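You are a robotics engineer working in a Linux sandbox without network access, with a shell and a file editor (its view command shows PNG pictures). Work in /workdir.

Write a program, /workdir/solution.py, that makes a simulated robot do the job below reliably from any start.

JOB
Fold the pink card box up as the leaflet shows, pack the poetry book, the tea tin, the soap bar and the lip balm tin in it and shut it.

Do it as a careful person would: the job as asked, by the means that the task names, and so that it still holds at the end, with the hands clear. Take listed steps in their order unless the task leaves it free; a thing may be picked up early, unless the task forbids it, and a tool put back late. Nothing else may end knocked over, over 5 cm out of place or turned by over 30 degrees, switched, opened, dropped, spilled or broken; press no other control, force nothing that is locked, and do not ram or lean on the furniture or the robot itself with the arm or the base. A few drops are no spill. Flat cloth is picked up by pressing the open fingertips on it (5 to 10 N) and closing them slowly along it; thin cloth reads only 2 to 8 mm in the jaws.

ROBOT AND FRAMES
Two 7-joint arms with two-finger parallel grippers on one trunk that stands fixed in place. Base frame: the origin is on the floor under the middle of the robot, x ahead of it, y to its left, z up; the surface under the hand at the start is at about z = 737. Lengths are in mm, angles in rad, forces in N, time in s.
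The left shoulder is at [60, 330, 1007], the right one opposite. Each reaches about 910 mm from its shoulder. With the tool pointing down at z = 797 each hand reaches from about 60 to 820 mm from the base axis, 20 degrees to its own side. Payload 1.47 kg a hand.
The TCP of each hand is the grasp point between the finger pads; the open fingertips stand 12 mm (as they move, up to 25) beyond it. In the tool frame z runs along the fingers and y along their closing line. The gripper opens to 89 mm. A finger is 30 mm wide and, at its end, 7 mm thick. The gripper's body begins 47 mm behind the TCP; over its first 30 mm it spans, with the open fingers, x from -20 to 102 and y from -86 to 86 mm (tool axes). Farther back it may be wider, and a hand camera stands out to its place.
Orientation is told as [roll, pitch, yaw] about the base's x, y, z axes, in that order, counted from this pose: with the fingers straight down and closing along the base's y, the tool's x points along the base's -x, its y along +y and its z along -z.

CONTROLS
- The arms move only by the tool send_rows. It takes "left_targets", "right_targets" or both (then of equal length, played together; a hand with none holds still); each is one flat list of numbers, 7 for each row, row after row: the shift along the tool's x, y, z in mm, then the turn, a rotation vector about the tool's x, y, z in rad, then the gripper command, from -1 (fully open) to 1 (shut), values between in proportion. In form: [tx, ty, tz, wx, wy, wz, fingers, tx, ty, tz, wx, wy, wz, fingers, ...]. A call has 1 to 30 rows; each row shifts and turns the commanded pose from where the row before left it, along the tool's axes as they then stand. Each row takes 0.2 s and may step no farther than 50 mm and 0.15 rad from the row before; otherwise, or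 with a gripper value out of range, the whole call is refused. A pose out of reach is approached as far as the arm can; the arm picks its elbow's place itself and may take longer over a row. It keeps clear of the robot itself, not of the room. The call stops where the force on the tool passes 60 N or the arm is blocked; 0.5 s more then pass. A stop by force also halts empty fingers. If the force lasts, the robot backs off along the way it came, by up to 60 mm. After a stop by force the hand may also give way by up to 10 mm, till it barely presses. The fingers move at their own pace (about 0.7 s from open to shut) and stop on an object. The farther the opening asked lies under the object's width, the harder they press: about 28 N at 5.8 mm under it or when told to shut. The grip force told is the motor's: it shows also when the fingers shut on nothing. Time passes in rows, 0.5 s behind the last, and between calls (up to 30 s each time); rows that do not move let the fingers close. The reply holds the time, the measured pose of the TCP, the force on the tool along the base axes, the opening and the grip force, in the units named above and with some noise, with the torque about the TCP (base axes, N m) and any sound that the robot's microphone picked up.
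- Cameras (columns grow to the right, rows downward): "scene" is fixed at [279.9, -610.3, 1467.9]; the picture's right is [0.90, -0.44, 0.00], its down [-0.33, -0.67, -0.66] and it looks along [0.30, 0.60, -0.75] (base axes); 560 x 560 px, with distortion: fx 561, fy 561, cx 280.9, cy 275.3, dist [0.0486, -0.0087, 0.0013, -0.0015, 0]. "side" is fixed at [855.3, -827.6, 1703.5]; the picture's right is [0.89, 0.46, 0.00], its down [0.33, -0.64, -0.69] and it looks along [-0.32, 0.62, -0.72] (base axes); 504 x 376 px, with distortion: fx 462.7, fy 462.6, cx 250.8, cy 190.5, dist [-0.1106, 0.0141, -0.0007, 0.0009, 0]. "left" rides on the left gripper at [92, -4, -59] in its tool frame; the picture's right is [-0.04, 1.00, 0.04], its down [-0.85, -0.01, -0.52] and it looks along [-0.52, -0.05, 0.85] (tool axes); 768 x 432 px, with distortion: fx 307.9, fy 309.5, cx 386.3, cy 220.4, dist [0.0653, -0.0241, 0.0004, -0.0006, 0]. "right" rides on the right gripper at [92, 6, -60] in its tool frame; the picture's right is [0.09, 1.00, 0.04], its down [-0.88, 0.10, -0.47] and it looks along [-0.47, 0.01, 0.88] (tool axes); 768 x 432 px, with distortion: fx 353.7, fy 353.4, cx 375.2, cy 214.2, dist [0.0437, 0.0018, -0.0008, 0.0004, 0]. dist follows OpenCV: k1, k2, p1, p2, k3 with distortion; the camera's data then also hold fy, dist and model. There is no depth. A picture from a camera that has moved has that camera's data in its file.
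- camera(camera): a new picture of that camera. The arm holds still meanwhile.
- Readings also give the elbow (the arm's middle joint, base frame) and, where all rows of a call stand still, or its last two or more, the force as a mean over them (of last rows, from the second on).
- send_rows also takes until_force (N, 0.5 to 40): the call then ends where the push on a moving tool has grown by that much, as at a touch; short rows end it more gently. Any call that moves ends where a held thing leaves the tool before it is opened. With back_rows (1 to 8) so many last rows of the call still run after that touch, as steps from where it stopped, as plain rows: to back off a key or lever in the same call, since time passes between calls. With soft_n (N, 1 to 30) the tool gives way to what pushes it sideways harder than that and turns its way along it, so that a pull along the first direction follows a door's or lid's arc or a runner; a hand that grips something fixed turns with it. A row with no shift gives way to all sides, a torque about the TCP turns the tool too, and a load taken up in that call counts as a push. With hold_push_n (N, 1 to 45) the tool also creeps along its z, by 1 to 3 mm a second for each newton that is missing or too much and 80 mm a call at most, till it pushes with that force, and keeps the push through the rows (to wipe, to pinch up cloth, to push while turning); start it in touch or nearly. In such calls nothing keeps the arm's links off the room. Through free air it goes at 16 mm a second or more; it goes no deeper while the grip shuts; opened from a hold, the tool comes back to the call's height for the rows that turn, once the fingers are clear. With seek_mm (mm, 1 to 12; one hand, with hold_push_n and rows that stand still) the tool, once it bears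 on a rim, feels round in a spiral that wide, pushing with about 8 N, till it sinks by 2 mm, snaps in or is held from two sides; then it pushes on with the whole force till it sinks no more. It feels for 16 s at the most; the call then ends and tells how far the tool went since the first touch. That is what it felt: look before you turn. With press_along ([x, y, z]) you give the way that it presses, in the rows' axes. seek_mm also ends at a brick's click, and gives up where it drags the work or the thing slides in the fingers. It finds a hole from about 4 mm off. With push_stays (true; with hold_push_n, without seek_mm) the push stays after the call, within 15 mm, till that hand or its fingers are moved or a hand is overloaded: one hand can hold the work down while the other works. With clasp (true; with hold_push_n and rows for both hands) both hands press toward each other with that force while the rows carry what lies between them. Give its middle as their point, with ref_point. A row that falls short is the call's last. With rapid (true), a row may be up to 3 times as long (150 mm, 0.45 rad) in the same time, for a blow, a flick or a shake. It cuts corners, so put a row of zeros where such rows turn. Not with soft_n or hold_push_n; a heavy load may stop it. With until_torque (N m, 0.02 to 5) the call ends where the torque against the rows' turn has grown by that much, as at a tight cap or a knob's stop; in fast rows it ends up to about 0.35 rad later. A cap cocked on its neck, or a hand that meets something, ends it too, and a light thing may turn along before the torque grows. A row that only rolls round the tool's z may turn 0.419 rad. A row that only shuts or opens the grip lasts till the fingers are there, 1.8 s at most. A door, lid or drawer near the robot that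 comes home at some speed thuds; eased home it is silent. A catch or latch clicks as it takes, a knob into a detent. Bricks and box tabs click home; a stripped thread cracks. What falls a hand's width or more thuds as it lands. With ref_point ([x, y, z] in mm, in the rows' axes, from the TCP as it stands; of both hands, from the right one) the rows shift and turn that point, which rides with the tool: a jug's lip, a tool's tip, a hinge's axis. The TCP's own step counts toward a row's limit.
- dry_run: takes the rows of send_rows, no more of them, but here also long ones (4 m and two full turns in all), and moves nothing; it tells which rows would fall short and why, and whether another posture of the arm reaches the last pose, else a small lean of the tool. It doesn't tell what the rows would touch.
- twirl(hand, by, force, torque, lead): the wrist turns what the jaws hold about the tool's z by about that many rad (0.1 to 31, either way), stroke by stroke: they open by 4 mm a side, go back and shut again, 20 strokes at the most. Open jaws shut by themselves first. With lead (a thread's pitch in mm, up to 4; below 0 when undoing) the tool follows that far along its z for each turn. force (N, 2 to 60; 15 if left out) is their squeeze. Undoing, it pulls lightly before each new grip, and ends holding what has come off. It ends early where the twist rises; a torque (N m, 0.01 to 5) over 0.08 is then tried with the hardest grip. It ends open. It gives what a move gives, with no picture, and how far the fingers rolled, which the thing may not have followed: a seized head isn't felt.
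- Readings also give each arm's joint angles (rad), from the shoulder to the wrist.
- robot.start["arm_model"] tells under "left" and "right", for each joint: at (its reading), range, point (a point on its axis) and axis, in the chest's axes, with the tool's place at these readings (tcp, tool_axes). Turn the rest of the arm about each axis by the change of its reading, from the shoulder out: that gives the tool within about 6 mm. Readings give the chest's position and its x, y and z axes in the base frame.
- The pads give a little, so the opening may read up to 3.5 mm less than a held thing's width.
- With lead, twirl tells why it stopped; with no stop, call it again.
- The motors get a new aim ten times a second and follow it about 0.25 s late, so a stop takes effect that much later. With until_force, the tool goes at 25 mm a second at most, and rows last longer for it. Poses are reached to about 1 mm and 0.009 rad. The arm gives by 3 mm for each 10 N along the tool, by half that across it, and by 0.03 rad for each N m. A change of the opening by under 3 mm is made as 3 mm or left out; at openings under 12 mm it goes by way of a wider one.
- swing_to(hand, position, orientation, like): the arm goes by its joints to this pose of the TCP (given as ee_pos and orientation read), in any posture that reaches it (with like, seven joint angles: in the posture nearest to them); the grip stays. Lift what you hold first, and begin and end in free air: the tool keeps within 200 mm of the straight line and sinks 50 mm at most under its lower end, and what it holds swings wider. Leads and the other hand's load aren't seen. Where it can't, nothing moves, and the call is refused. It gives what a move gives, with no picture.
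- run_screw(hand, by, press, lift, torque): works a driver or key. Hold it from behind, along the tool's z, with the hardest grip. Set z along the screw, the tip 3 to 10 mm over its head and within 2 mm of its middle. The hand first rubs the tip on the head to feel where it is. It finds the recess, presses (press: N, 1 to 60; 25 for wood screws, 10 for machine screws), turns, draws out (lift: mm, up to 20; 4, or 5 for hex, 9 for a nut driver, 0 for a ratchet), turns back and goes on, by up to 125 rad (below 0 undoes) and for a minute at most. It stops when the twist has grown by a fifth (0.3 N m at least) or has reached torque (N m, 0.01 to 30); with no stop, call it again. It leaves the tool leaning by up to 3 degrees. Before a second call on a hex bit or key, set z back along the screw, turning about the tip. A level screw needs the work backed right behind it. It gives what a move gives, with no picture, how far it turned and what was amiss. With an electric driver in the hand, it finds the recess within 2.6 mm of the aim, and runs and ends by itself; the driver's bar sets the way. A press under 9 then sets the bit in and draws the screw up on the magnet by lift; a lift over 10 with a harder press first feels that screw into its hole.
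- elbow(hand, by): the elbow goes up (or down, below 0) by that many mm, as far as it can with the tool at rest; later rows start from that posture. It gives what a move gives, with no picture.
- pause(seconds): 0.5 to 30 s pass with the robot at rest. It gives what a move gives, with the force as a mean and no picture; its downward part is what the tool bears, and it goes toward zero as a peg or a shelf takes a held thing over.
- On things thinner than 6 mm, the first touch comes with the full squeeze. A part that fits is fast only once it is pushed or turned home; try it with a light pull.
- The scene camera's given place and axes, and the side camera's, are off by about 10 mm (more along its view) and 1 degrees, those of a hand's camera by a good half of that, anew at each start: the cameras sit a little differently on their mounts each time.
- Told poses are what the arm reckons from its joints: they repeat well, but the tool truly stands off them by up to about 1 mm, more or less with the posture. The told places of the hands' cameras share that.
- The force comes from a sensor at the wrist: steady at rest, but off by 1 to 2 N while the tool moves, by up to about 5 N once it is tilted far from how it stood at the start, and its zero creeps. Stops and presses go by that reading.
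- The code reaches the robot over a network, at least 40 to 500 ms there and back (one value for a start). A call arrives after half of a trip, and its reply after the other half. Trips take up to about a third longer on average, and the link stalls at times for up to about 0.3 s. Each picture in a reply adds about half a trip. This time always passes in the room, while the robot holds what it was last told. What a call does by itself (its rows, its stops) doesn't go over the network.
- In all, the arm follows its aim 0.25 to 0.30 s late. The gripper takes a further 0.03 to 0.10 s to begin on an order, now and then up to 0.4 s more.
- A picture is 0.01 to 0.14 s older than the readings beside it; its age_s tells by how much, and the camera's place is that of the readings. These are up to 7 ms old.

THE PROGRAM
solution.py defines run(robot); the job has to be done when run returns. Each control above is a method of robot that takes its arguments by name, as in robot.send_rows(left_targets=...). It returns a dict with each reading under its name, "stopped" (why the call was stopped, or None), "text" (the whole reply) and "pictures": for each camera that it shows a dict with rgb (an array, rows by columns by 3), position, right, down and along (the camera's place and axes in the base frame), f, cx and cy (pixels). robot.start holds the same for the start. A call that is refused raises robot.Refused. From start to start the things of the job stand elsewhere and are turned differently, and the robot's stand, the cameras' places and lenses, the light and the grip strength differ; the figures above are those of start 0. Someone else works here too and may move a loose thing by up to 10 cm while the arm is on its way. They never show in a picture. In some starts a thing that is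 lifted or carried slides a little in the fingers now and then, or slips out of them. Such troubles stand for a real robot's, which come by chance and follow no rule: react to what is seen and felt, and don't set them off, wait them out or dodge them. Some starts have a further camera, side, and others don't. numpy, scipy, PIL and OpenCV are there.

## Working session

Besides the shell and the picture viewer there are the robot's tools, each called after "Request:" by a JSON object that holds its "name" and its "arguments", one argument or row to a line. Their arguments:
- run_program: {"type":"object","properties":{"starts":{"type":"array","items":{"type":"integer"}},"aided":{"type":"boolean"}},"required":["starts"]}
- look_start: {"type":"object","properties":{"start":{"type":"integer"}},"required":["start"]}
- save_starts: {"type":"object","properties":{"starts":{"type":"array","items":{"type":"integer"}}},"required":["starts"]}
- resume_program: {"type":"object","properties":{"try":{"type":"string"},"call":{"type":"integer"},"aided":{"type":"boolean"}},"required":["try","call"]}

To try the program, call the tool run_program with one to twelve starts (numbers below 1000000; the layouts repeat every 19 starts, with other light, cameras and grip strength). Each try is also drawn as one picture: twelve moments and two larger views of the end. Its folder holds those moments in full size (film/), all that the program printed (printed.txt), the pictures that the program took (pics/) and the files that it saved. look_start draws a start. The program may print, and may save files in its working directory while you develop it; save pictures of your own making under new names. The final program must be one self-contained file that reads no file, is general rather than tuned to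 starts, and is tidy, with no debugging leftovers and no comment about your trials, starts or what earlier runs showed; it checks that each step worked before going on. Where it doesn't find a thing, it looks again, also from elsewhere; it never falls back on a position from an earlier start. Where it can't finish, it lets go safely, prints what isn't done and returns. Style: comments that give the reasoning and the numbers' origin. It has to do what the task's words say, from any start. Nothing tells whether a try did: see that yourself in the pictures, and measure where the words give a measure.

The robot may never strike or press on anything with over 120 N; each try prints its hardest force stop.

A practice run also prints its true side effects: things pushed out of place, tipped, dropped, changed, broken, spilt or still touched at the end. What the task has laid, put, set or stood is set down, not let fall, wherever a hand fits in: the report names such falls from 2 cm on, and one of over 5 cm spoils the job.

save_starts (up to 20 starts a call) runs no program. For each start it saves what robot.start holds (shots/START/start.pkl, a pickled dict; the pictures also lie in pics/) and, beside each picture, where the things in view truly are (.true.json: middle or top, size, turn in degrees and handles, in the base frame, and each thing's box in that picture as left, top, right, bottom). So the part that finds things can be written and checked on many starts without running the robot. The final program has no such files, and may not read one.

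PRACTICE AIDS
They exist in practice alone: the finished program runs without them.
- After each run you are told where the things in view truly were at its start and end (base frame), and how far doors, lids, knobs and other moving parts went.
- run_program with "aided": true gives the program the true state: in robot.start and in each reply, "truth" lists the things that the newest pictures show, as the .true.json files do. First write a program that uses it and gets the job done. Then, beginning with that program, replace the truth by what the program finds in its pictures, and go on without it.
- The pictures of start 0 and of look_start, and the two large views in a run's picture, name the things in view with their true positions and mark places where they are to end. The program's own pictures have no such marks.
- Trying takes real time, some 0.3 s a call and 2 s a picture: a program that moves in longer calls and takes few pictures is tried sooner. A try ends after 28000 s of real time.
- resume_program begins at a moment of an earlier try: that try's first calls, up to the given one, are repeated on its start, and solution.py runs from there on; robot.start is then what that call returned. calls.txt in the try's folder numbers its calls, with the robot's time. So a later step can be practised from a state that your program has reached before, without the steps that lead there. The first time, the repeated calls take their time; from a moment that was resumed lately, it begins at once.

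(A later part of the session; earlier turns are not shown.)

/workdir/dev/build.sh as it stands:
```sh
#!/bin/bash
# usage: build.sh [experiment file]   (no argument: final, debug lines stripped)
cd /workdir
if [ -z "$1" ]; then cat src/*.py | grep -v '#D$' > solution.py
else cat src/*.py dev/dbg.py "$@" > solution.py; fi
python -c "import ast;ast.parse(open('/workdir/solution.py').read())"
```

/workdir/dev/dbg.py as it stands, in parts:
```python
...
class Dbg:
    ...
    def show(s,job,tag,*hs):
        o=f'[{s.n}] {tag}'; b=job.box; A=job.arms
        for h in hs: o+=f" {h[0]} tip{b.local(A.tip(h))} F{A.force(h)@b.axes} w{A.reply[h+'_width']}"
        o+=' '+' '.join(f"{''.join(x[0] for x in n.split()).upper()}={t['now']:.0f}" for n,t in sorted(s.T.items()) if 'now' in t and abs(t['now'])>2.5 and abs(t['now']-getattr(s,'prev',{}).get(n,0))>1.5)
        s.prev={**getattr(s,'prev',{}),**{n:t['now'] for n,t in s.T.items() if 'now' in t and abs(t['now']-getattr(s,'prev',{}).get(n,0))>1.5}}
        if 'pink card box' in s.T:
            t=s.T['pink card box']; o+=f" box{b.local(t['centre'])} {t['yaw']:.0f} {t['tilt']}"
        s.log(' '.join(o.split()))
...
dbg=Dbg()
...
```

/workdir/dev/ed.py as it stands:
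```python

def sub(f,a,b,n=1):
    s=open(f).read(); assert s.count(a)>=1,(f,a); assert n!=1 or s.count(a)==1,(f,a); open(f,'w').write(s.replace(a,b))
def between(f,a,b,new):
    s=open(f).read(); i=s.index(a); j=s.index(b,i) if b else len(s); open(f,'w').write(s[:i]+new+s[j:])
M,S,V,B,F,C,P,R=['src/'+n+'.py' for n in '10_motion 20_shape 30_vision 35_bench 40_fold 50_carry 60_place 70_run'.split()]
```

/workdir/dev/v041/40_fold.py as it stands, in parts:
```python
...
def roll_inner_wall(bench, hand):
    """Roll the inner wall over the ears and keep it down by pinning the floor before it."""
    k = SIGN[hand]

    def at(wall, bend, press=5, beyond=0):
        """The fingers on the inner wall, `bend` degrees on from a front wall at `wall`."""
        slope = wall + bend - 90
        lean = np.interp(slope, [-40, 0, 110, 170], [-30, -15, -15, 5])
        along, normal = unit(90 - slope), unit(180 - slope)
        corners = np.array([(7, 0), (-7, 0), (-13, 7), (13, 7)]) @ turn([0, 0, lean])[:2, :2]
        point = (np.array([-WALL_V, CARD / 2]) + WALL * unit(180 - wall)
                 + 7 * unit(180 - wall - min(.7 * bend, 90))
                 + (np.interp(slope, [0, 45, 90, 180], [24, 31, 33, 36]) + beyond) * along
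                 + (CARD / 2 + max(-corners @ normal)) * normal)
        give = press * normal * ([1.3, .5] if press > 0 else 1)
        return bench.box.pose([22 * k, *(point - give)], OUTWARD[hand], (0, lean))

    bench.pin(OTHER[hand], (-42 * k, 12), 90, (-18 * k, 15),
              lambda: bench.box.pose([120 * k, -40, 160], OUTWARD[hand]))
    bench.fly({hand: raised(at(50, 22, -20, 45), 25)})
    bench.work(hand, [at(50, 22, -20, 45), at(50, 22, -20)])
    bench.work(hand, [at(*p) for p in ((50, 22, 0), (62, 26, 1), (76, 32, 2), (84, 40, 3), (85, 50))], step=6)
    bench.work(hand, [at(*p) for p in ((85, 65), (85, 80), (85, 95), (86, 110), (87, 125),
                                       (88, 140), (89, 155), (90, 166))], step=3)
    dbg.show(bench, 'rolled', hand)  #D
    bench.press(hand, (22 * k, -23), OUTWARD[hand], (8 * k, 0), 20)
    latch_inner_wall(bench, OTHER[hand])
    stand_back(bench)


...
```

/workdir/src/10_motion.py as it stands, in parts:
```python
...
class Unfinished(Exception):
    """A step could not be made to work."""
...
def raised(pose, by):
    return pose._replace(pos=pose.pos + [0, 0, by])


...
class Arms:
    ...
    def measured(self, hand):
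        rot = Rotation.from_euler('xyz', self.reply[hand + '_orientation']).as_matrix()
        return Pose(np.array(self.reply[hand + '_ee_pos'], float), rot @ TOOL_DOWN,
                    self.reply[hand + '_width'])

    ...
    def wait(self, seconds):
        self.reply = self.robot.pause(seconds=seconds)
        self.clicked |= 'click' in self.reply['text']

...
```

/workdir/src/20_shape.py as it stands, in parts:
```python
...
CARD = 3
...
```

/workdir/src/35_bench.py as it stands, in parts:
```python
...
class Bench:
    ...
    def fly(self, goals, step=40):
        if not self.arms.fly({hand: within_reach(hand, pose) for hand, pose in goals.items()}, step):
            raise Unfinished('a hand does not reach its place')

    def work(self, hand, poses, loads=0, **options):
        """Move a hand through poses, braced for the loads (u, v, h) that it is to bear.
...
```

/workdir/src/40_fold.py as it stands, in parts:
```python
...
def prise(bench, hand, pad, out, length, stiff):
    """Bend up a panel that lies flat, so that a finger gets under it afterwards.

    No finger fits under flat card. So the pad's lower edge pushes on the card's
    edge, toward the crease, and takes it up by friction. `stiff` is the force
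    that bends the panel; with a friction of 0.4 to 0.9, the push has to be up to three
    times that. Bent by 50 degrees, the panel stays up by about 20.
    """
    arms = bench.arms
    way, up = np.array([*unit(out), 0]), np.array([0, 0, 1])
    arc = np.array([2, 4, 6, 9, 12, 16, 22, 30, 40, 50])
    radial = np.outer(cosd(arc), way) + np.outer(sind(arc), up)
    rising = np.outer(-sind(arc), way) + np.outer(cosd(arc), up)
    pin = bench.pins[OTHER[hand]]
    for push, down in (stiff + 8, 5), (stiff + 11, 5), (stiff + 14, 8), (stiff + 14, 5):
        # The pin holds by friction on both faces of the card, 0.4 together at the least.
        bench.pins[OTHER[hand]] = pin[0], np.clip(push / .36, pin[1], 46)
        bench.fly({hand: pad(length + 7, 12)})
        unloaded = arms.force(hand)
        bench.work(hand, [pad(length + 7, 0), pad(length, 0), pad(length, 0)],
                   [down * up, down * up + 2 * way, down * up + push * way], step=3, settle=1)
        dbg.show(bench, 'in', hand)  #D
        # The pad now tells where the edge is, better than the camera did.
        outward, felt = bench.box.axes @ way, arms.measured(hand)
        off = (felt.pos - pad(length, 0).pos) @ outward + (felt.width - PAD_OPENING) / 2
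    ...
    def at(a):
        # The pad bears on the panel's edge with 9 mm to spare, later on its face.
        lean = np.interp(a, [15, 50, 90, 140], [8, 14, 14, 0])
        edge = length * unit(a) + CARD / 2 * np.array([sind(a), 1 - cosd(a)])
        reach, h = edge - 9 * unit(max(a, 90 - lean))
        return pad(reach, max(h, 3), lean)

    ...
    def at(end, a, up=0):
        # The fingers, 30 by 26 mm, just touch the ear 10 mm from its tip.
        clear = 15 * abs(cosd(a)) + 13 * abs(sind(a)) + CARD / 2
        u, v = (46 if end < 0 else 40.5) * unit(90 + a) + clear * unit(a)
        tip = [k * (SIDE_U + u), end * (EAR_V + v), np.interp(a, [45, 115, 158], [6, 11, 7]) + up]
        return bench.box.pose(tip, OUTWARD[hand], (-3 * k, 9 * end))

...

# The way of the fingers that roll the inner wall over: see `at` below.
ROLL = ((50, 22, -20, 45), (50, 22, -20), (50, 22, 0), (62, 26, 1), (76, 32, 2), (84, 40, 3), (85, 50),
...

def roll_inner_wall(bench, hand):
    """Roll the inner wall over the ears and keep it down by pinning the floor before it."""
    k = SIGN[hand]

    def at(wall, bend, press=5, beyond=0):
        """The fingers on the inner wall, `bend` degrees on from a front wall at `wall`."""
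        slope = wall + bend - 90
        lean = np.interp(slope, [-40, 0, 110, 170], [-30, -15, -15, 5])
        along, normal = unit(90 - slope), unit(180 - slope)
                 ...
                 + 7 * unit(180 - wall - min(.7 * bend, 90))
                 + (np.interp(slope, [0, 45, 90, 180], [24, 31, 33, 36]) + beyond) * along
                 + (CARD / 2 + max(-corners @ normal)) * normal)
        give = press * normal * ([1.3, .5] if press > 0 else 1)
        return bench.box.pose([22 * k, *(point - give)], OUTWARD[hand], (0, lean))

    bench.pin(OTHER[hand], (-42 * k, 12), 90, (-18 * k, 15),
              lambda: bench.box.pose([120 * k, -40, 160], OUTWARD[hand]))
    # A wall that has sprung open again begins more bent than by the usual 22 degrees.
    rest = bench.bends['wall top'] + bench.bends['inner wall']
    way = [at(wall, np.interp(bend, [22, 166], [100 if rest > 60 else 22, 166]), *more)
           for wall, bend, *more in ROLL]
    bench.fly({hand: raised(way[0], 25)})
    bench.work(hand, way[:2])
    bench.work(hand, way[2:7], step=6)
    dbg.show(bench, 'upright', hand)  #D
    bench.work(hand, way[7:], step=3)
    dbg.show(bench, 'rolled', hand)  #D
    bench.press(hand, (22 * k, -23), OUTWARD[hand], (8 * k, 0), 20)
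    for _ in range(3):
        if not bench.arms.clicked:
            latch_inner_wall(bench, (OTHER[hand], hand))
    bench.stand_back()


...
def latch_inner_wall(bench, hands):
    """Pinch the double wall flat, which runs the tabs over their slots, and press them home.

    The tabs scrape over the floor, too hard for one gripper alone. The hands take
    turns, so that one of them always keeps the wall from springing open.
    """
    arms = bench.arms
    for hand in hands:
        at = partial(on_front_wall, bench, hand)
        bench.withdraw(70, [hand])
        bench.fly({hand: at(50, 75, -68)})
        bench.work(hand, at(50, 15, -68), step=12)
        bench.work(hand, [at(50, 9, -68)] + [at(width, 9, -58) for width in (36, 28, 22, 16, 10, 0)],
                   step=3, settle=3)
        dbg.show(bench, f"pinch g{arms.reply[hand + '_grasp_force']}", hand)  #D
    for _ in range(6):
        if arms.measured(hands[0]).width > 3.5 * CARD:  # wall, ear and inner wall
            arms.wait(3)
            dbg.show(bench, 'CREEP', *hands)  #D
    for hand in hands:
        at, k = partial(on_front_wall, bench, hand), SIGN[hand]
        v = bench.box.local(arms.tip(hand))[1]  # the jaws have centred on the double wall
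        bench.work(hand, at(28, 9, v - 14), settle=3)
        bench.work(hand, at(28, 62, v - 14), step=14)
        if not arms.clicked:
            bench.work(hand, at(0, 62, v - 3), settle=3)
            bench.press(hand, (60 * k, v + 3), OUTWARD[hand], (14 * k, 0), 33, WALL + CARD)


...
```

```bash
cd /workdir && cat > /tmp/p.py <<'E'
exec(open('/workdir/dev/ed.py').read())
between(F,"# The way of the fingers that roll","def roll_inner_wall(","")
between(F,"    # A wall that has sprung open again","    dbg.show(bench, 'rolled'",'''    bench.fly({hand: raised(at(50, 22, -20, 45), 25)})
    bench.work(hand, [at(50, 22, -20, 45), at(50, 22, -20)])
    bench.work(hand, [at(*p) for p in ((50, 22, 0), (62, 26, 1), (76, 32, 2), (84, 40, 3), (85, 50))], step=6)
    bench.work(hand, [at(*p) for p in ((85, 65), (85, 80), (85, 95), (86, 110), (87, 125),
                                       (88, 140), (89, 155), (90, 166))], step=3)
''')
between(F,"    for _ in range(6):\n        if arms.measured(hands[0])","    for hand in hands:\n        at, k",'''    if not any(flat() or arms.wait(3) for _ in range(6)):
        raise Unfinished('the inner wall does not lie against the front wall')
''')
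sub(F,'''    """
    arms = bench.arms
    for hand in hands:
''','''    """
    arms = bench.arms

    def flat():
        dbg.show(bench, 'flat?', hands[0])  #D
        return arms.measured(hands[0]).width < 3.5 * CARD  # wall, ear and inner wall

    for hand in hands:
''')
E
python /tmp/p.py; dev/build.sh dev/none.py
```

```text
(no output)
```

Request:
{"name": "run_program", "arguments": {
  "starts": [1064,1067,1071,1072,1076,1077,1078,1081],
  "aided": true
}}

```text
start 1064: the program ran to its end; ended at 942 s after 388 calls; force stops 0; side effects: none; picture: runs/057_start1064/film.png
truly, at the start (base frame, mm): pink card box middle [551.0, -74.0, 739.0], turned -82.0 degrees; poetry book middle [671.0, 244.0, 745.0], turned -51.0 degrees; pink card box inside top [553.0, -73.0, 740.0], turned -82.0 degrees; tea tin middle [458.0, -300.0, 747.0], turned -13.0 degrees; soap bar middle [406.0, 211.0, 746.0], turned 9.0 degrees; lip balm tin middle [625.0, -289.0, 746.0], turned 123.0 degrees; pink card box right front ear middle [493.0, -212.0, 739.0], turned to -0.0 degrees (shut 90.0, open 0.0); pink card box right side middle [570.0, -200.0, 739.0], turned to 0.0 degrees (shut 90.0, open 0.0); pink card box right back ear middle [644.0, -189.0, 739.0], turned to 0.0 degrees (shut 90.0, open 0.0); pink card box front wall middle [476.0, -85.0, 739.0], turned to -0.0 degrees (shut 90.0, open 0.0); pink card box wall top middle [451.0, -89.0, 739.0], turned to -0.0 degrees (shut 90.0, open 0.0); pink card box inner wall middle [427.0, -92.0, 739.0], turned to -0.0 degrees (shut 90.0, open 0.0); small bulb middle [564.0, -475.0, 763.0], turned -106.0 degrees; pink card box left front ear middle [455.0, 41.0, 739.0], turned to -0.0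 degrees (shut 90.0, open 0.0); pink card box right lid wing middle [715.0, -168.0, 739.0], turned to 0.0 degrees (shut 90.0, open 0.0); pink card box back wall middle [626.0, -62.0, 739.0], turned to -0.0 degrees (shut 90.0, open 0.0)
truly, at the end (base frame, mm): pink card box middle [403.0, -32.0, 739.0], turned -91.0 degrees; poetry book middle [410.0, -52.0, 748.0], turned -91.0 degrees; pink card box inside top [405.0, -32.0, 740.0], turned -91.0 degrees; tea tin middle [411.0, -5.0, 750.0], turned 89.0 degrees; soap bar middle [408.0, 38.0, 749.0], turned -90.0 degrees; lip balm tin middle [406.0, -100.0, 749.0], turned -145.0 degrees; pink card box right lid wing middle [406.0, -133.0, 768.0], turned to 92.8 degrees (shut 90.0, open 0.0); pink card box left lid wing middle [409.0, 69.0, 768.0], turned to 92.7 degrees (shut 90.0, open 0.0); pink card box left side middle [405.0, 74.0, 761.0], turned to 90.7 degrees (shut 90.0, open 0.0); pink card box right side middle [402.0, -138.0, 761.0], turned to 91.0 degrees (shut 90.0, open 0.0); pink card box right back ear middle [453.0, -114.0, 760.0], turned to 89.4 degrees (shut 90.0, open 0.0); pink card box left back ear middle [455.0, 49.0, 760.0], turned to 89.4 degrees (shut 90.0, open 0.0); pink card box left front ear middle [353.0, 48.0, 760.0], turned to 89.6 degrees (shut 90.0, open 0.0); pink card box right front ear middle [351.0, -110.0, 760.0], turned to 89.6 degrees (shut 90.0, open 0.0); pink card box lid middle [410.0, -32.0, 783.0], turned to 91.4 degrees (shut 90.0, open 0.0); pink card box back wall middle [458.0, -33.0, 761.0], turned to 86.9 degrees (shut 90.0, open 0.0)
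truly, parts that move: pink card box right front ear turns from 90 (shut) to 0 (open) degrees: -0 at the start, -54.7 to 153.7 on the way, 89.6 at the end; pink card box right side turns from 90 (shut) to 0 (open) degrees: 0 at the start, 0 to 153.3 on the way, 91 at the end; pink card box right back ear turns from 90 (shut) to 0 (open) degrees: 0 at the start, -54.6 to 151.3 on the way, 89.4 at the end; pink card box front wall turns from 90 (shut) to 0 (open) degrees: -0 at the start, -0 to 90.7 on the way, 89.3 at the end; pink card box wall top turns from 90 (shut) to 0 (open) degrees: -0 at the start, -2.3 to 98.7 on the way, 94.8 at the end; pink card box inner wall turns from 90 (shut) to 0 (open) degrees: -0 at the start, -1.4 to 108.2 on the way, 84.2 at the end; pink card box left front ear turns from 90 (shut) to 0 (open) degrees: -0 at the start, -53 to 154.8 on the way, 89.6 at the end; pink card box right lid wing turns from 90 (shut) to 0 (open) degrees: 0 at the start, 0 to 157.9 on the way, 92.8 at the end
The box is folded, packed and shut.

start 1067: the program ran to its end; ended at 584 s after 259 calls; force stops 0; side effects: none; picture: runs/057_start1067/film.png
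truly, at the start (base frame, mm): pink card box middle [594.0, -76.0, 743.0], turned -86.0 degrees; poetry book middle [645.0, -257.0, 750.0], turned -92.0 degrees; pink card box inside top [596.0, -76.0, 745.0], turned -86.0 degrees; tea tin middle [439.0, 213.0, 751.0], turned 22.0 degrees; soap bar middle [557.0, -270.0, 751.0], turned -61.0 degrees; lip balm tin middle [581.0, 238.0, 751.0], turned 17.0 degrees; pink card box left front ear middle [507.0, 46.0, 743.0], turned to -0.0 degrees (shut 90.0, open 0.0); pink card box right front ear middle [525.0, -209.0, 743.0], turned to -0.0 degrees (shut 90.0, open 0.0); pink card box left side middle [585.0, 52.0, 743.0], turned to 0.0 degrees (shut 90.0, open 0.0); pink card box inner wall middle [469.0, -85.0, 743.0], turned to -0.0 degrees (shut 90.0, open 0.0); pink card box right side middle [603.0, -204.0, 743.0], turned to 0.0 degrees (shut 90.0, open 0.0); pink card box wall top middle [494.0, -83.0, 743.0], turned to -0.0 degrees (shut 90.0, open 0.0); pink card box front wall middle [518.0, -81.0, 743.0], turned to -0.0 degrees (shut 90.0, open 0.0); pink card box left back ear middle [660.0, 57.0, 743.0], turned to 0.0 degrees (shut 90.0, open 0.0); pink card box right back ear middle [678.0, -198.0, 743.0], turned to 0.0 degrees (shut 90.0, open 0.0); pink card box back wall middle [670.0, -70.0, 743.0], turned to -0.0 degrees (shut 90.0, open 0.0)
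truly, at the end (base frame, mm): pink card box middle [451.0, 73.0, 743.0], turned -85.0 degrees; poetry book middle [651.0, -278.0, 750.0], turned -92.0 degrees; pink card box inside top [453.0, 73.0, 745.0], turned -85.0 degrees; tea tin middle [671.0, 270.0, 751.0], turned 22.0 degrees; soap bar middle [557.0, -270.0, 751.0], turned -61.0 degrees; lip balm tin middle [734.0, 207.0, 751.0], turned 18.0 degrees; pink card box right side middle [460.0, -36.0, 765.0], turned to 83.9 degrees (shut 90.0, open 0.0); pink card box right back ear middle [510.0, -7.0, 767.0], turned to 86.6 degrees (shut 90.0, open 0.0); pink card box left side middle [443.0, 181.0, 765.0], turned to 83.2 degrees (shut 90.0, open 0.0); pink card box left back ear middle [496.0, 162.0, 767.0], turned to 87.5 degrees (shut 90.0, open 0.0); pink card box right front ear middle [407.0, -13.0, 768.0], turned to 87.9 degrees (shut 90.0, open 0.0); pink card box left front ear middle [393.0, 150.0, 768.0], turned to 87.2 degrees (shut 90.0, open 0.0); pink card box right lid wing middle [609.0, -32.0, 743.0], turned to 0.0 degrees (shut 90.0, open 0.0); pink card box left lid wing middle [590.0, 202.0, 743.0], turned to 0.0 degrees (shut 90.0, open 0.0); pink card box back wall middle [527.0, 79.0, 743.0], turned to 0.1 degrees (shut 90.0, open 0.0); pink card box lid middle [597.0, 85.0, 743.0], turned to 0.0 degrees (shut 90.0, open 0.0)
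truly, parts that move: pink card box left front ear turns from 90 (shut) to 0 (open) degrees: -0 at the start, -36.9 to 153 on the way, 87.2 at the end; pink card box right front ear turns from 90 (shut) to 0 (open) degrees: -0 at the start, -45.5 to 153.6 on the way, 87.9 at the end; pink card box left side turns from 90 (shut) to 0 (open) degrees: 0 at the start, 0 to 148.6 on the way, 83.2 at the end; pink card box inner wall turns from 90 (shut) to 0 (open) degrees: -0 at the start, -1.8 to -0 on the way, -1.5 at the end; pink card box right side turns from 90 (shut) to 0 (open) degrees: 0 at the start, 0 to 150.8 on the way, 83.9 at the end; pink card box wall top turns from 90 (shut) to 0 (open) degrees: -0 at the start, -2 to -0 on the way, -1.5 at the end; pink card box front wall turns from 90 (shut) to 0 (open) degrees: -0 at the start, -0.7 to -0 on the way, -0.7 at the end; pink card box left back ear turns from 90 (shut) to 0 (open) degrees: 0 at the start, -36.8 to 153.1 on the way, 87.5 at the end
Gave up, as the left hand was stopped: stopped in row 15 (right hand): the arm was blocked; the commanded pose is now the measured one. Not done: fold the front wall up, roll the inner wall in, fold the back wall up, fold the right wing, fold the left wing, fold the flap, set the box on its floor, pack the soap bar, pack the tea tin, pack the poetry book, pack the lip balm tin, shut the lid

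start 1071: the program ran to its end; ended at 1074 s after 439 calls; force stops 0; side effects: none; picture: runs/057_start1071/film.png
truly, at the start (base frame, mm): pink card box middle [507.0, -36.0, 742.0], turned 161.0 degrees; poetry book middle [445.0, -321.0, 749.0], turned 70.0 degrees; pink card box inside top [506.0, -38.0, 743.0], turned 161.0 degrees; tea tin middle [482.0, 175.0, 750.0], turned -41.0 degrees; soap bar middle [388.0, 292.0, 748.0], turned 3.0 degrees; lip balm tin middle [302.0, -151.0, 749.0], turned -167.0 degrees; pink card box lid middle [459.0, -175.0, 742.0], turned to -0.0 degrees (shut 90.0, open 0.0); pink card box lid flap middle [438.0, -237.0, 742.0], turned to 0.0 degrees (shut 90.0, open 0.0); pink card box right lid wing middle [347.0, -139.0, 742.0], turned to 0.0 degrees (shut 90.0, open 0.0); pink card box back wall middle [482.0, -108.0, 742.0], turned to -0.0 degrees (shut 90.0, open 0.0); pink card box right back ear middle [361.0, -66.0, 742.0], turned to 0.0 degrees (shut 90.0, open 0.0); pink card box right front ear middle [411.0, 79.0, 742.0], turned to -0.0 degrees (shut 90.0, open 0.0); pink card box left lid wing middle [569.0, -215.0, 742.0], turned to 0.0 degrees (shut 90.0, open 0.0); pink card box left back ear middle [603.0, -149.0, 742.0], turned to 0.0 degrees (shut 90.0, open 0.0); pink card box right side middle [385.0, 5.0, 742.0], turned to 0.0 degrees (shut 90.0, open 0.0); pink card box inner wall middle [547.0, 82.0, 742.0], turned to -0.0 degrees (shut 90.0, open 0.0)
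truly, at the end (base frame, mm): pink card box middle [413.0, -49.0, 742.0], turned -95.0 degrees; poetry book middle [418.0, -73.0, 752.0], turned 85.0 degrees; soap bar middle [422.0, 19.0, 751.0], turned -94.0 degrees; lip balm tin middle [411.0, -120.0, 752.0], turned -103.0 degrees; pink card box right lid wing middle [409.0, -151.0, 771.0], turned to 91.1 degrees (shut 90.0, open 0.0); pink card box left lid wing middle [426.0, 52.0, 771.0], turned to 92.1 degrees (shut 90.0, open 0.0); pink card box left side middle [422.0, 57.0, 763.0], turned to 90.7 degrees (shut 90.0, open 0.0); pink card box right side middle [404.0, -155.0, 763.0], turned to 90.5 degrees (shut 90.0, open 0.0); pink card box left back ear middle [471.0, 28.0, 763.0], turned to 89.4 degrees (shut 90.0, open 0.0); pink card box left front ear middle [369.0, 34.0, 763.0], turned to 89.6 degrees (shut 90.0, open 0.0); pink card box lid middle [421.0, -50.0, 786.0], turned to 90.9 degrees (shut 90.0, open 0.0); pink card box back wall middle [468.0, -54.0, 763.0], turned to 86.8 degrees (shut 90.0, open 0.0); pink card box wall top middle [362.0, -45.0, 784.0], turned to 94.8 degrees (shut 90.0, open 0.0); pink card box lid flap middle [371.0, -45.0, 771.0], turned to 88.1 degrees (shut 90.0, open 0.0); pink card box inner wall middle [366.0, -45.0, 763.0], turned to 84.2 degrees (shut 90.0, open 0.0); pink card box front wall middle [359.0, -44.0, 763.0], turned to 89.3 degrees (shut 90.0, open 0.0)
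truly, parts that move: pink card box lid turns from 90 (shut) to 0 (open) degrees: -0 at the start, -0 to 90.9 on the way, 90.9 at the end; pink card box lid flap turns from 90 (shut) to 0 (open) degrees: 0 at the start, 0 to 112.6 on the way, 88.1 at the end; pink card box right lid wing turns from 90 (shut) to 0 (open) degrees: 0 at the start, 0 to 154.3 on the way, 91.1 at the end; pink card box back wall turns from 90 (shut) to 0 (open) degrees: -0 at the start, -0.1 to 90.7 on the way, 86.8 at the end; pink card box right back ear turns from 90 (shut) to 0 (open) degrees: 0 at the start, -46.9 to 152.3 on the way, 89.4 at the end; pink card box right front ear turns from 90 (shut) to 0 (open) degrees: -0 at the start, -46.9 to 153.7 on the way, 89.6 at the end; pink card box left lid wing turns from 90 (shut) to 0 (open) degrees: 0 at the start, 0 to 156 on the way, 92.1 at the end; pink card box left back ear turns from 90 (shut) to 0 (open) degrees: 0 at the start, -51.7 to 152.2 on the way, 89.4 at the end
The box is folded, packed and shut.

start 1072: the program ran to its end; ended at 944 s after 438 calls; force stops 1, the hardest at 60 N; side effects: none; picture: runs/057_start1072/film.png
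truly, at the start (base frame, mm): pink card box middle [544.0, -5.0, 741.0], turned -43.0 degrees; poetry book middle [354.0, 166.0, 749.0], turned -162.0 degrees; pink card box inside top [545.0, -3.0, 743.0], turned -43.0 degrees; tea tin middle [757.0, -145.0, 749.0], turned -76.0 degrees; soap bar middle [622.0, -219.0, 748.0], turned -66.0 degrees; lip balm tin middle [450.0, 206.0, 749.0], turned -107.0 degrees; pink card box left back ear middle [501.0, 137.0, 741.0], turned to 0.0 degrees (shut 90.0, open 0.0); pink card box left side middle [450.0, 82.0, 741.0], turned to 0.0 degrees (shut 90.0, open 0.0); pink card box left lid wing middle [558.0, 184.0, 741.0], turned to 0.0 degrees (shut 90.0, open 0.0); pink card box left front ear middle [397.0, 25.0, 741.0], turned to -0.0 degrees (shut 90.0, open 0.0); pink card box inner wall middle [460.0, -97.0, 741.0], turned to -0.0 degrees (shut 90.0, open 0.0); pink card box wall top middle [476.0, -79.0, 741.0], turned to -0.0 degrees (shut 90.0, open 0.0); pink card box back wall middle [596.0, 51.0, 741.0], turned to -0.0 degrees (shut 90.0, open 0.0); pink card box front wall middle [493.0, -60.0, 741.0], turned to -0.0 degrees (shut 90.0, open 0.0); pink card box lid middle [643.0, 103.0, 741.0], turned to -0.0 degrees (shut 90.0, open 0.0); pink card box right front ear middle [586.0, -148.0, 741.0], turned to -0.0 degrees (shut 90.0, open 0.0)
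truly, at the end (base frame, mm): pink card box middle [414.0, 49.0, 741.0], turned -86.0 degrees; poetry book middle [418.0, 30.0, 752.0], turned 94.0 degrees; pink card box inside top [416.0, 49.0, 743.0], turned -86.0 degrees; tea tin middle [418.0, 76.0, 752.0], turned -86.0 degrees; soap bar middle [412.0, 117.0, 751.0], turned 94.0 degrees; lip balm tin middle [422.0, -19.0, 752.0], turned 173.0 degrees; pink card box right lid wing middle [426.0, -52.0, 769.0], turned to 92.3 degrees (shut 90.0, open 0.0); pink card box left lid wing middle [412.0, 150.0, 769.0], turned to 92.5 degrees (shut 90.0, open 0.0); pink card box right side middle [422.0, -57.0, 763.0], turned to 90.3 degrees (shut 90.0, open 0.0); pink card box left side middle [407.0, 155.0, 763.0], turned to 90.3 degrees (shut 90.0, open 0.0); pink card box right back ear middle [471.0, -29.0, 762.0], turned to 89.4 degrees (shut 90.0, open 0.0); pink card box left back ear middle [459.0, 134.0, 762.0], turned to 89.4 degrees (shut 90.0, open 0.0); pink card box right front ear middle [369.0, -34.0, 762.0], turned to 89.6 degrees (shut 90.0, open 0.0); pink card box left front ear middle [358.0, 124.0, 762.0], turned to 89.6 degrees (shut 90.0, open 0.0); pink card box lid middle [421.0, 49.0, 784.0], turned to 92.5 degrees (shut 90.0, open 0.0); pink card box back wall middle [469.0, 53.0, 763.0], turned to 87.0 degrees (shut 90.0, open 0.0)
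truly, parts that move: pink card box left back ear turns from 90 (shut) to 0 (open) degrees: 0 at the start, -61.3 to 150.5 on the way, 89.4 at the end; pink card box left side turns from 90 (shut) to 0 (open) degrees: 0 at the start, 0 to 155.3 on the way, 90.3 at the end; pink card box left lid wing turns from 90 (shut) to 0 (open) degrees: 0 at the start, 0 to 157.3 on the way, 92.5 at the end; pink card box left front ear turns from 90 (shut) to 0 (open) degrees: -0 at the start, -61.3 to 153.4 on the way, 89.6 at the end; pink card box inner wall turns from 90 (shut) to 0 (open) degrees: -0 at the start, -0.4 to 108.8 on the way, 97.4 at the end; pink card box wall top turns from 90 (shut) to 0 (open) degrees: -0 at the start, -0 to 98.5 on the way, 81.6 at the end; pink card box back wall turns from 90 (shut) to 0 (open) degrees: -0 at the start, -0.1 to 90.6 on the way, 87 at the end; pink card box front wall turns from 90 (shut) to 0 (open) degrees: -0 at the start, -0 to 90.6 on the way, 89.4 at the end
The box is folded, packed and shut.

start 1076: the program ran to its end; ended at 1019 s after 513 calls; force stops 4, the hardest at 60 N; side effects: none; picture: runs/057_start1076/film.png
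truly, at the start (base frame, mm): pink card box middle [559.0, 35.0, 736.0], turned -40.0 degrees; poetry book middle [379.0, 172.0, 742.0], turned 151.0 degrees; pink card box inside top [560.0, 37.0, 737.0], turned -40.0 degrees; tea tin middle [723.0, -121.0, 744.0], turned -178.0 degrees; soap bar middle [447.0, 230.0, 744.0], turned 116.0 degrees; lip balm tin middle [809.0, -106.0, 743.0], turned -137.0 degrees; pink card box left back ear middle [509.0, 175.0, 736.0], turned to 0.0 degrees (shut 90.0, open 0.0); pink card box left lid wing middle [565.0, 225.0, 736.0], turned to 0.0 degrees (shut 90.0, open 0.0); pink card box left side middle [461.0, 118.0, 736.0], turned to 0.0 degrees (shut 90.0, open 0.0); pink card box left front ear middle [411.0, 58.0, 736.0], turned to -0.0 degrees (shut 90.0, open 0.0); pink card box inner wall middle [478.0, -60.0, 736.0], turned to -0.0 degrees (shut 90.0, open 0.0); pink card box wall top middle [494.0, -42.0, 736.0], turned to -0.0 degrees (shut 90.0, open 0.0); pink card box back wall middle [607.0, 93.0, 736.0], turned to -0.0 degrees (shut 90.0, open 0.0); pink card box front wall middle [510.0, -23.0, 736.0], turned to -0.0 degrees (shut 90.0, open 0.0); pink card box lid middle [653.0, 147.0, 736.0], turned to -0.0 degrees (shut 90.0, open 0.0); pink card box right front ear middle [606.0, -107.0, 736.0], turned to -0.0 degrees (shut 90.0, open 0.0)
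truly, at the end (base frame, mm): pink card box middle [417.0, 85.0, 736.0], turned -82.0 degrees; poetry book middle [423.0, 65.0, 745.0], turned 98.0 degrees; pink card box inside top [419.0, 85.0, 737.0], turned -82.0 degrees; tea tin middle [420.0, 107.0, 747.0], turned -82.0 degrees; lip balm tin middle [427.0, 17.0, 746.0], turned -61.0 degrees; pink card box right lid wing middle [435.0, -15.0, 763.0], turned to 92.6 degrees (shut 90.0, open 0.0); pink card box left lid wing middle [408.0, 186.0, 763.0], turned to 91.6 degrees (shut 90.0, open 0.0); pink card box right side middle [431.0, -21.0, 757.0], turned to 89.7 degrees (shut 90.0, open 0.0); pink card box left side middle [403.0, 190.0, 757.0], turned to 90.2 degrees (shut 90.0, open 0.0); pink card box left back ear middle [456.0, 173.0, 757.0], turned to 89.3 degrees (shut 90.0, open 0.0); pink card box right back ear middle [478.0, 10.0, 757.0], turned to 89.3 degrees (shut 90.0, open 0.0); pink card box right front ear middle [377.0, -1.0, 757.0], turned to 89.5 degrees (shut 90.0, open 0.0); pink card box left front ear middle [356.0, 156.0, 757.0], turned to 89.5 degrees (shut 90.0, open 0.0); pink card box lid middle [424.0, 86.0, 779.0], turned to 92.9 degrees (shut 90.0, open 0.0); pink card box back wall middle [472.0, 92.0, 757.0], turned to 87.0 degrees (shut 90.0, open 0.0); pink card box wall top middle [366.0, 78.0, 779.0], turned to 94.7 degrees (shut 90.0, open 0.0)
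truly, parts that move: pink card box left back ear turns from 90 (shut) to 0 (open) degrees: 0 at the start, -55.1 to 152.8 on the way, 89.3 at the end; pink card box left lid wing turns from 90 (shut) to 0 (open) degrees: 0 at the start, 0 to 155.8 on the way, 91.6 at the end; pink card box left side turns from 90 (shut) to 0 (open) degrees: 0 at the start, 0 to 153.5 on the way, 90.2 at the end; pink card box left front ear turns from 90 (shut) to 0 (open) degrees: -0 at the start, -55.2 to 153.6 on the way, 89.5 at the end; pink card box inner wall turns from 90 (shut) to 0 (open) degrees: -0 at the start, -0 to 108.3 on the way, 84.3 at the end; pink card box wall top turns from 90 (shut) to 0 (open) degrees: -0 at the start, -0 to 99.3 on the way, 94.7 at the end; pink card box back wall turns from 90 (shut) to 0 (open) degrees: -0 at the start, -0.1 to 90.6 on the way, 87 at the end; pink card box front wall turns from 90 (shut) to 0 (open) degrees: -0 at the start, -0 to 90.8 on the way, 89.3 at the end
The box is folded, packed and shut.

start 1077: the program ran to its end; ended at 902 s after 402 calls; force stops 0; side effects: none; picture: runs/057_start1077/film.png
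truly, at the start (base frame, mm): pink card box middle [549.0, -23.0, 748.0], turned -60.0 degrees; poetry book middle [538.0, 226.0, 755.0], turned -14.0 degrees; pink card box inside top [551.0, -22.0, 750.0], turned -60.0 degrees; tea tin middle [629.0, 256.0, 756.0], turned 122.0 degrees; soap bar middle [538.0, -250.0, 755.0], turned -36.0 degrees; lip balm tin middle [666.0, -191.0, 755.0], turned 126.0 degrees; pink card box left side middle [485.0, 88.0, 748.0], turned to 0.0 degrees (shut 90.0, open 0.0); pink card box inner wall middle [441.0, -85.0, 748.0], turned to -0.0 degrees (shut 90.0, open 0.0); pink card box left front ear middle [418.0, 49.0, 748.0], turned to -0.0 degrees (shut 90.0, open 0.0); pink card box wall top middle [462.0, -73.0, 748.0], turned to -0.0 degrees (shut 90.0, open 0.0); pink card box right front ear middle [546.0, -173.0, 748.0], turned to -0.0 degrees (shut 90.0, open 0.0); pink card box left back ear middle [551.0, 125.0, 748.0], turned to 0.0 degrees (shut 90.0, open 0.0); pink card box front wall middle [484.0, -61.0, 748.0], turned to -0.0 degrees (shut 90.0, open 0.0); pink card box left lid wing middle [620.0, 153.0, 748.0], turned to 0.0 degrees (shut 90.0, open 0.0); pink card box right side middle [613.0, -134.0, 748.0], turned to 0.0 degrees (shut 90.0, open 0.0); pink card box back wall middle [615.0, 15.0, 748.0], turned to -0.0 degrees (shut 90.0, open 0.0)
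truly, at the end (base frame, mm): pink card box middle [410.0, 38.0, 748.0], turned -86.0 degrees; poetry book middle [418.0, 16.0, 758.0], turned -86.0 degrees; pink card box inside top [412.0, 38.0, 750.0], turned -86.0 degrees; tea tin middle [415.0, 59.0, 759.0], turned 94.0 degrees; soap bar middle [411.0, 103.0, 758.0], turned 94.0 degrees; lip balm tin middle [417.0, -29.0, 758.0], turned -153.0 degrees; pink card box right lid wing middle [421.0, -63.0, 776.0], turned to 92.0 degrees (shut 90.0, open 0.0); pink card box left lid wing middle [408.0, 139.0, 776.0], turned to 90.7 degrees (shut 90.0, open 0.0); pink card box right side middle [417.0, -69.0, 770.0], turned to 89.1 degrees (shut 90.0, open 0.0); pink card box left side middle [403.0, 144.0, 770.0], turned to 90.0 degrees (shut 90.0, open 0.0); pink card box right back ear middle [466.0, -41.0, 770.0], turned to 89.3 degrees (shut 90.0, open 0.0); pink card box left back ear middle [455.0, 123.0, 770.0], turned to 89.3 degrees (shut 90.0, open 0.0); pink card box right front ear middle [364.0, -45.0, 770.0], turned to 89.5 degrees (shut 90.0, open 0.0); pink card box left front ear middle [354.0, 113.0, 770.0], turned to 89.5 degrees (shut 90.0, open 0.0); pink card box lid middle [417.0, 38.0, 791.0], turned to 92.8 degrees (shut 90.0, open 0.0); pink card box back wall middle [465.0, 41.0, 770.0], turned to 87.0 degrees (shut 90.0, open 0.0)
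truly, parts that move: pink card box left side turns from 90 (shut) to 0 (open) degrees: 0 at the start, 0 to 148.3 on the way, 90 at the end; pink card box inner wall turns from 90 (shut) to 0 (open) degrees: -0 at the start, -0.1 to 109.1 on the way, 88.5 at the end; pink card box left front ear turns from 90 (shut) to 0 (open) degrees: -0 at the start, -35.2 to 154.3 on the way, 89.5 at the end; pink card box wall top turns from 90 (shut) to 0 (open) degrees: -0 at the start, -0.3 to 91 on the way, 90.5 at the end; pink card box right front ear turns from 90 (shut) to 0 (open) degrees: -0 at the start, -51.9 to 152.5 on the way, 89.5 at the end; pink card box left back ear turns from 90 (shut) to 0 (open) degrees: 0 at the start, -35.2 to 153 on the way, 89.3 at the end; pink card box front wall turns from 90 (shut) to 0 (open) degrees: -0 at the start, -0 to 90.8 on the way, 89.3 at the end; pink card box left lid wing turns from 90 (shut) to 0 (open) degrees: 0 at the start, 0 to 154 on the way, 90.7 at the end
The box is folded, packed and shut.

start 1078: the program ran to its end; ended at 914 s after 397 calls; force stops 1, the hardest at 60 N; side effects: none; picture: runs/057_start1078/film.png
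truly, at the start (base frame, mm): pink card box middle [434.0, 17.0, 733.0], turned -95.0 degrees; poetry book middle [488.0, -271.0, 740.0], turned -93.0 degrees; pink card box inside top [435.0, 17.0, 735.0], turned -95.0 degrees; tea tin middle [659.0, 208.0, 740.0], turned 95.0 degrees; soap bar middle [429.0, 266.0, 740.0], turned -145.0 degrees; lip balm tin middle [322.0, -209.0, 740.0], turned -20.0 degrees; pink card box left side middle [445.0, 145.0, 733.0], turned to 0.0 degrees (shut 90.0, open 0.0); pink card box left front ear middle [368.0, 152.0, 733.0], turned to -0.0 degrees (shut 90.0, open 0.0); pink card box left back ear middle [520.0, 138.0, 733.0], turned to 0.0 degrees (shut 90.0, open 0.0); pink card box right side middle [422.0, -110.0, 733.0], turned to 0.0 degrees (shut 90.0, open 0.0); pink card box right back ear middle [497.0, -117.0, 733.0], turned to 0.0 degrees (shut 90.0, open 0.0); pink card box right front ear middle [345.0, -103.0, 733.0], turned to -0.0 degrees (shut 90.0, open 0.0); pink card box front wall middle [358.0, 24.0, 733.0], turned to -0.0 degrees (shut 90.0, open 0.0); pink card box wall top middle [334.0, 27.0, 733.0], turned to -0.0 degrees (shut 90.0, open 0.0); pink card box left lid wing middle [592.0, 121.0, 733.0], turned to 0.0 degrees (shut 90.0, open 0.0); pink card box inner wall middle [309.0, 29.0, 733.0], turned to -0.0 degrees (shut 90.0, open 0.0)
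truly, at the end (base frame, mm): pink card box middle [405.0, 25.0, 733.0], turned -89.0 degrees; poetry book middle [412.0, 1.0, 743.0], turned -89.0 degrees; pink card box inside top [407.0, 25.0, 735.0], turned -89.0 degrees; tea tin middle [410.0, 50.0, 743.0], turned 90.0 degrees; soap bar middle [407.0, 93.0, 743.0], turned 91.0 degrees; lip balm tin middle [409.0, -44.0, 743.0], turned 50.0 degrees; pink card box right lid wing middle [411.0, -76.0, 761.0], turned to 92.2 degrees (shut 90.0, open 0.0); pink card box left lid wing middle [409.0, 127.0, 761.0], turned to 92.6 degrees (shut 90.0, open 0.0); pink card box right side middle [406.0, -81.0, 755.0], turned to 90.1 degrees (shut 90.0, open 0.0); pink card box left side middle [404.0, 132.0, 755.0], turned to 90.5 degrees (shut 90.0, open 0.0); pink card box left back ear middle [455.0, 108.0, 754.0], turned to 89.4 degrees (shut 90.0, open 0.0); pink card box right back ear middle [457.0, -56.0, 754.0], turned to 89.3 degrees (shut 90.0, open 0.0); pink card box right front ear middle [355.0, -55.0, 755.0], turned to 89.6 degrees (shut 90.0, open 0.0); pink card box left front ear middle [354.0, 104.0, 754.0], turned to 89.6 degrees (shut 90.0, open 0.0); pink card box lid middle [412.0, 25.0, 776.0], turned to 93.0 degrees (shut 90.0, open 0.0); pink card box back wall middle [460.0, 26.0, 755.0], turned to 87.0 degrees (shut 90.0, open 0.0)
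truly, parts that move: pink card box left side turns from 90 (shut) to 0 (open) degrees: 0 at the start, 0 to 152.5 on the way, 90.5 at the end; pink card box left front ear turns from 90 (shut) to 0 (open) degrees: -0 at the start, -51.7 to 154.2 on the way, 89.6 at the end; pink card box left back ear turns from 90 (shut) to 0 (open) degrees: 0 at the start, -51.6 to 153.7 on the way, 89.4 at the end; pink card box right side turns from 90 (shut) to 0 (open) degrees: 0 at the start, 0 to 151.4 on the way, 90.1 at the end; pink card box right back ear turns from 90 (shut) to 0 (open) degrees: 0 at the start, -47.6 to 153.6 on the way, 89.3 at the end; pink card box right front ear turns from 90 (shut) to 0 (open) degrees: -0 at the start, -47.6 to 153.7 on the way, 89.6 at the end; pink card box front wall turns from 90 (shut) to 0 (open) degrees: -0 at the start, -0 to 90.7 on the way, 89.4 at the end; pink card box wall top turns from 90 (shut) to 0 (open) degrees: -0 at the start, -0 to 98.6 on the way, 94.7 at the end
The box is folded, packed and shut.

start 1081: the program ran to its end; ended at 933 s after 401 calls; force stops 0; side effects: none; picture: runs/057_start1081/film.png
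truly, at the start (base frame, mm): pink card box middle [496.0, 6.0, 735.0], turned -76.0 degrees; poetry book middle [474.0, 285.0, 742.0], turned 43.0 degrees; pink card box inside top [497.0, 6.0, 737.0], turned -76.0 degrees; tea tin middle [437.0, -294.0, 743.0], turned -135.0 degrees; soap bar middle [406.0, 245.0, 743.0], turned -167.0 degrees; lip balm tin middle [561.0, -242.0, 742.0], turned -43.0 degrees; pink card box right front ear middle [452.0, -137.0, 735.0], turned to -0.0 degrees (shut 90.0, open 0.0); pink card box right side middle [527.0, -119.0, 735.0], turned to 0.0 degrees (shut 90.0, open 0.0); pink card box right back ear middle [600.0, -100.0, 735.0], turned to 0.0 degrees (shut 90.0, open 0.0); small bulb middle [554.0, -431.0, 759.0], turned -64.0 degrees; battery cover middle [446.0, -423.0, 744.0], turned -126.0 degrees; lamp stem middle [670.0, -375.0, 794.0], turned -64.0 degrees; battery middle [595.0, -411.0, 752.0], turned -64.0 degrees; battery middle [629.0, -395.0, 752.0], turned -64.0 degrees; parts board middle [612.0, -403.0, 743.0], turned -64.0 degrees; pink card box left side middle [464.0, 130.0, 735.0], turned to 0.0 degrees (shut 90.0, open 0.0)
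truly, at the end (base frame, mm): pink card box middle [398.0, 17.0, 735.0], turned -88.0 degrees; poetry book middle [405.0, -5.0, 745.0], turned -88.0 degrees; pink card box inside top [399.0, 17.0, 737.0], turned -88.0 degrees; tea tin middle [403.0, 43.0, 746.0], turned -88.0 degrees; soap bar middle [398.0, 84.0, 746.0], turned 93.0 degrees; lip balm tin middle [402.0, -50.0, 745.0], turned 44.0 degrees; pink card box right lid wing middle [406.0, -84.0, 763.0], turned to 93.2 degrees (shut 90.0, open 0.0); pink card box left lid wing middle [398.0, 118.0, 763.0], turned to 93.4 degrees (shut 90.0, open 0.0); pink card box right side middle [402.0, -90.0, 757.0], turned to 90.5 degrees (shut 90.0, open 0.0); pink card box left side middle [393.0, 123.0, 757.0], turned to 90.2 degrees (shut 90.0, open 0.0); pink card box right back ear middle [452.0, -63.0, 756.0], turned to 89.4 degrees (shut 90.0, open 0.0); pink card box left back ear middle [445.0, 101.0, 756.0], turned to 89.4 degrees (shut 90.0, open 0.0); pink card box right front ear middle [350.0, -65.0, 756.0], turned to 89.6 degrees (shut 90.0, open 0.0); pink card box left front ear middle [343.0, 94.0, 757.0], turned to 89.5 degrees (shut 90.0, open 0.0); pink card box lid middle [405.0, 17.0, 778.0], turned to 93.0 degrees (shut 90.0, open 0.0); pink card box wall top middle [347.0, 14.0, 778.0], turned to 92.6 degrees (shut 90.0, open 0.0)
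truly, parts that move: pink card box right front ear turns from 90 (shut) to 0 (open) degrees: -0 at the start, -51.8 to 153.3 on the way, 89.6 at the end; pink card box right side turns from 90 (shut) to 0 (open) degrees: 0 at the start, 0 to 152.5 on the way, 90.5 at the end; pink card box right back ear turns from 90 (shut) to 0 (open) degrees: 0 at the start, -51.8 to 152.7 on the way, 89.4 at the end; pink card box left side turns from 90 (shut) to 0 (open) degrees: 0 at the start, 0 to 154.3 on the way, 90.2 at the end; pink card box left front ear turns from 90 (shut) to 0 (open) degrees: -0 at the start, -58 to 153.9 on the way, 89.5 at the end; pink card box inner wall turns from 90 (shut) to 0 (open) degrees: -0 at the start, -1 to 107.7 on the way, 86.5 at the end; pink card box wall top turns from 90 (shut) to 0 (open) degrees: -0 at the start, -1.4 to 98.8 on the way, 92.6 at the end; pink card box front wall turns from 90 (shut) to 0 (open) degrees: -0 at the start, -0 to 90.6 on the way, 89.3 at the end
The box is folded, packed and shut.
```

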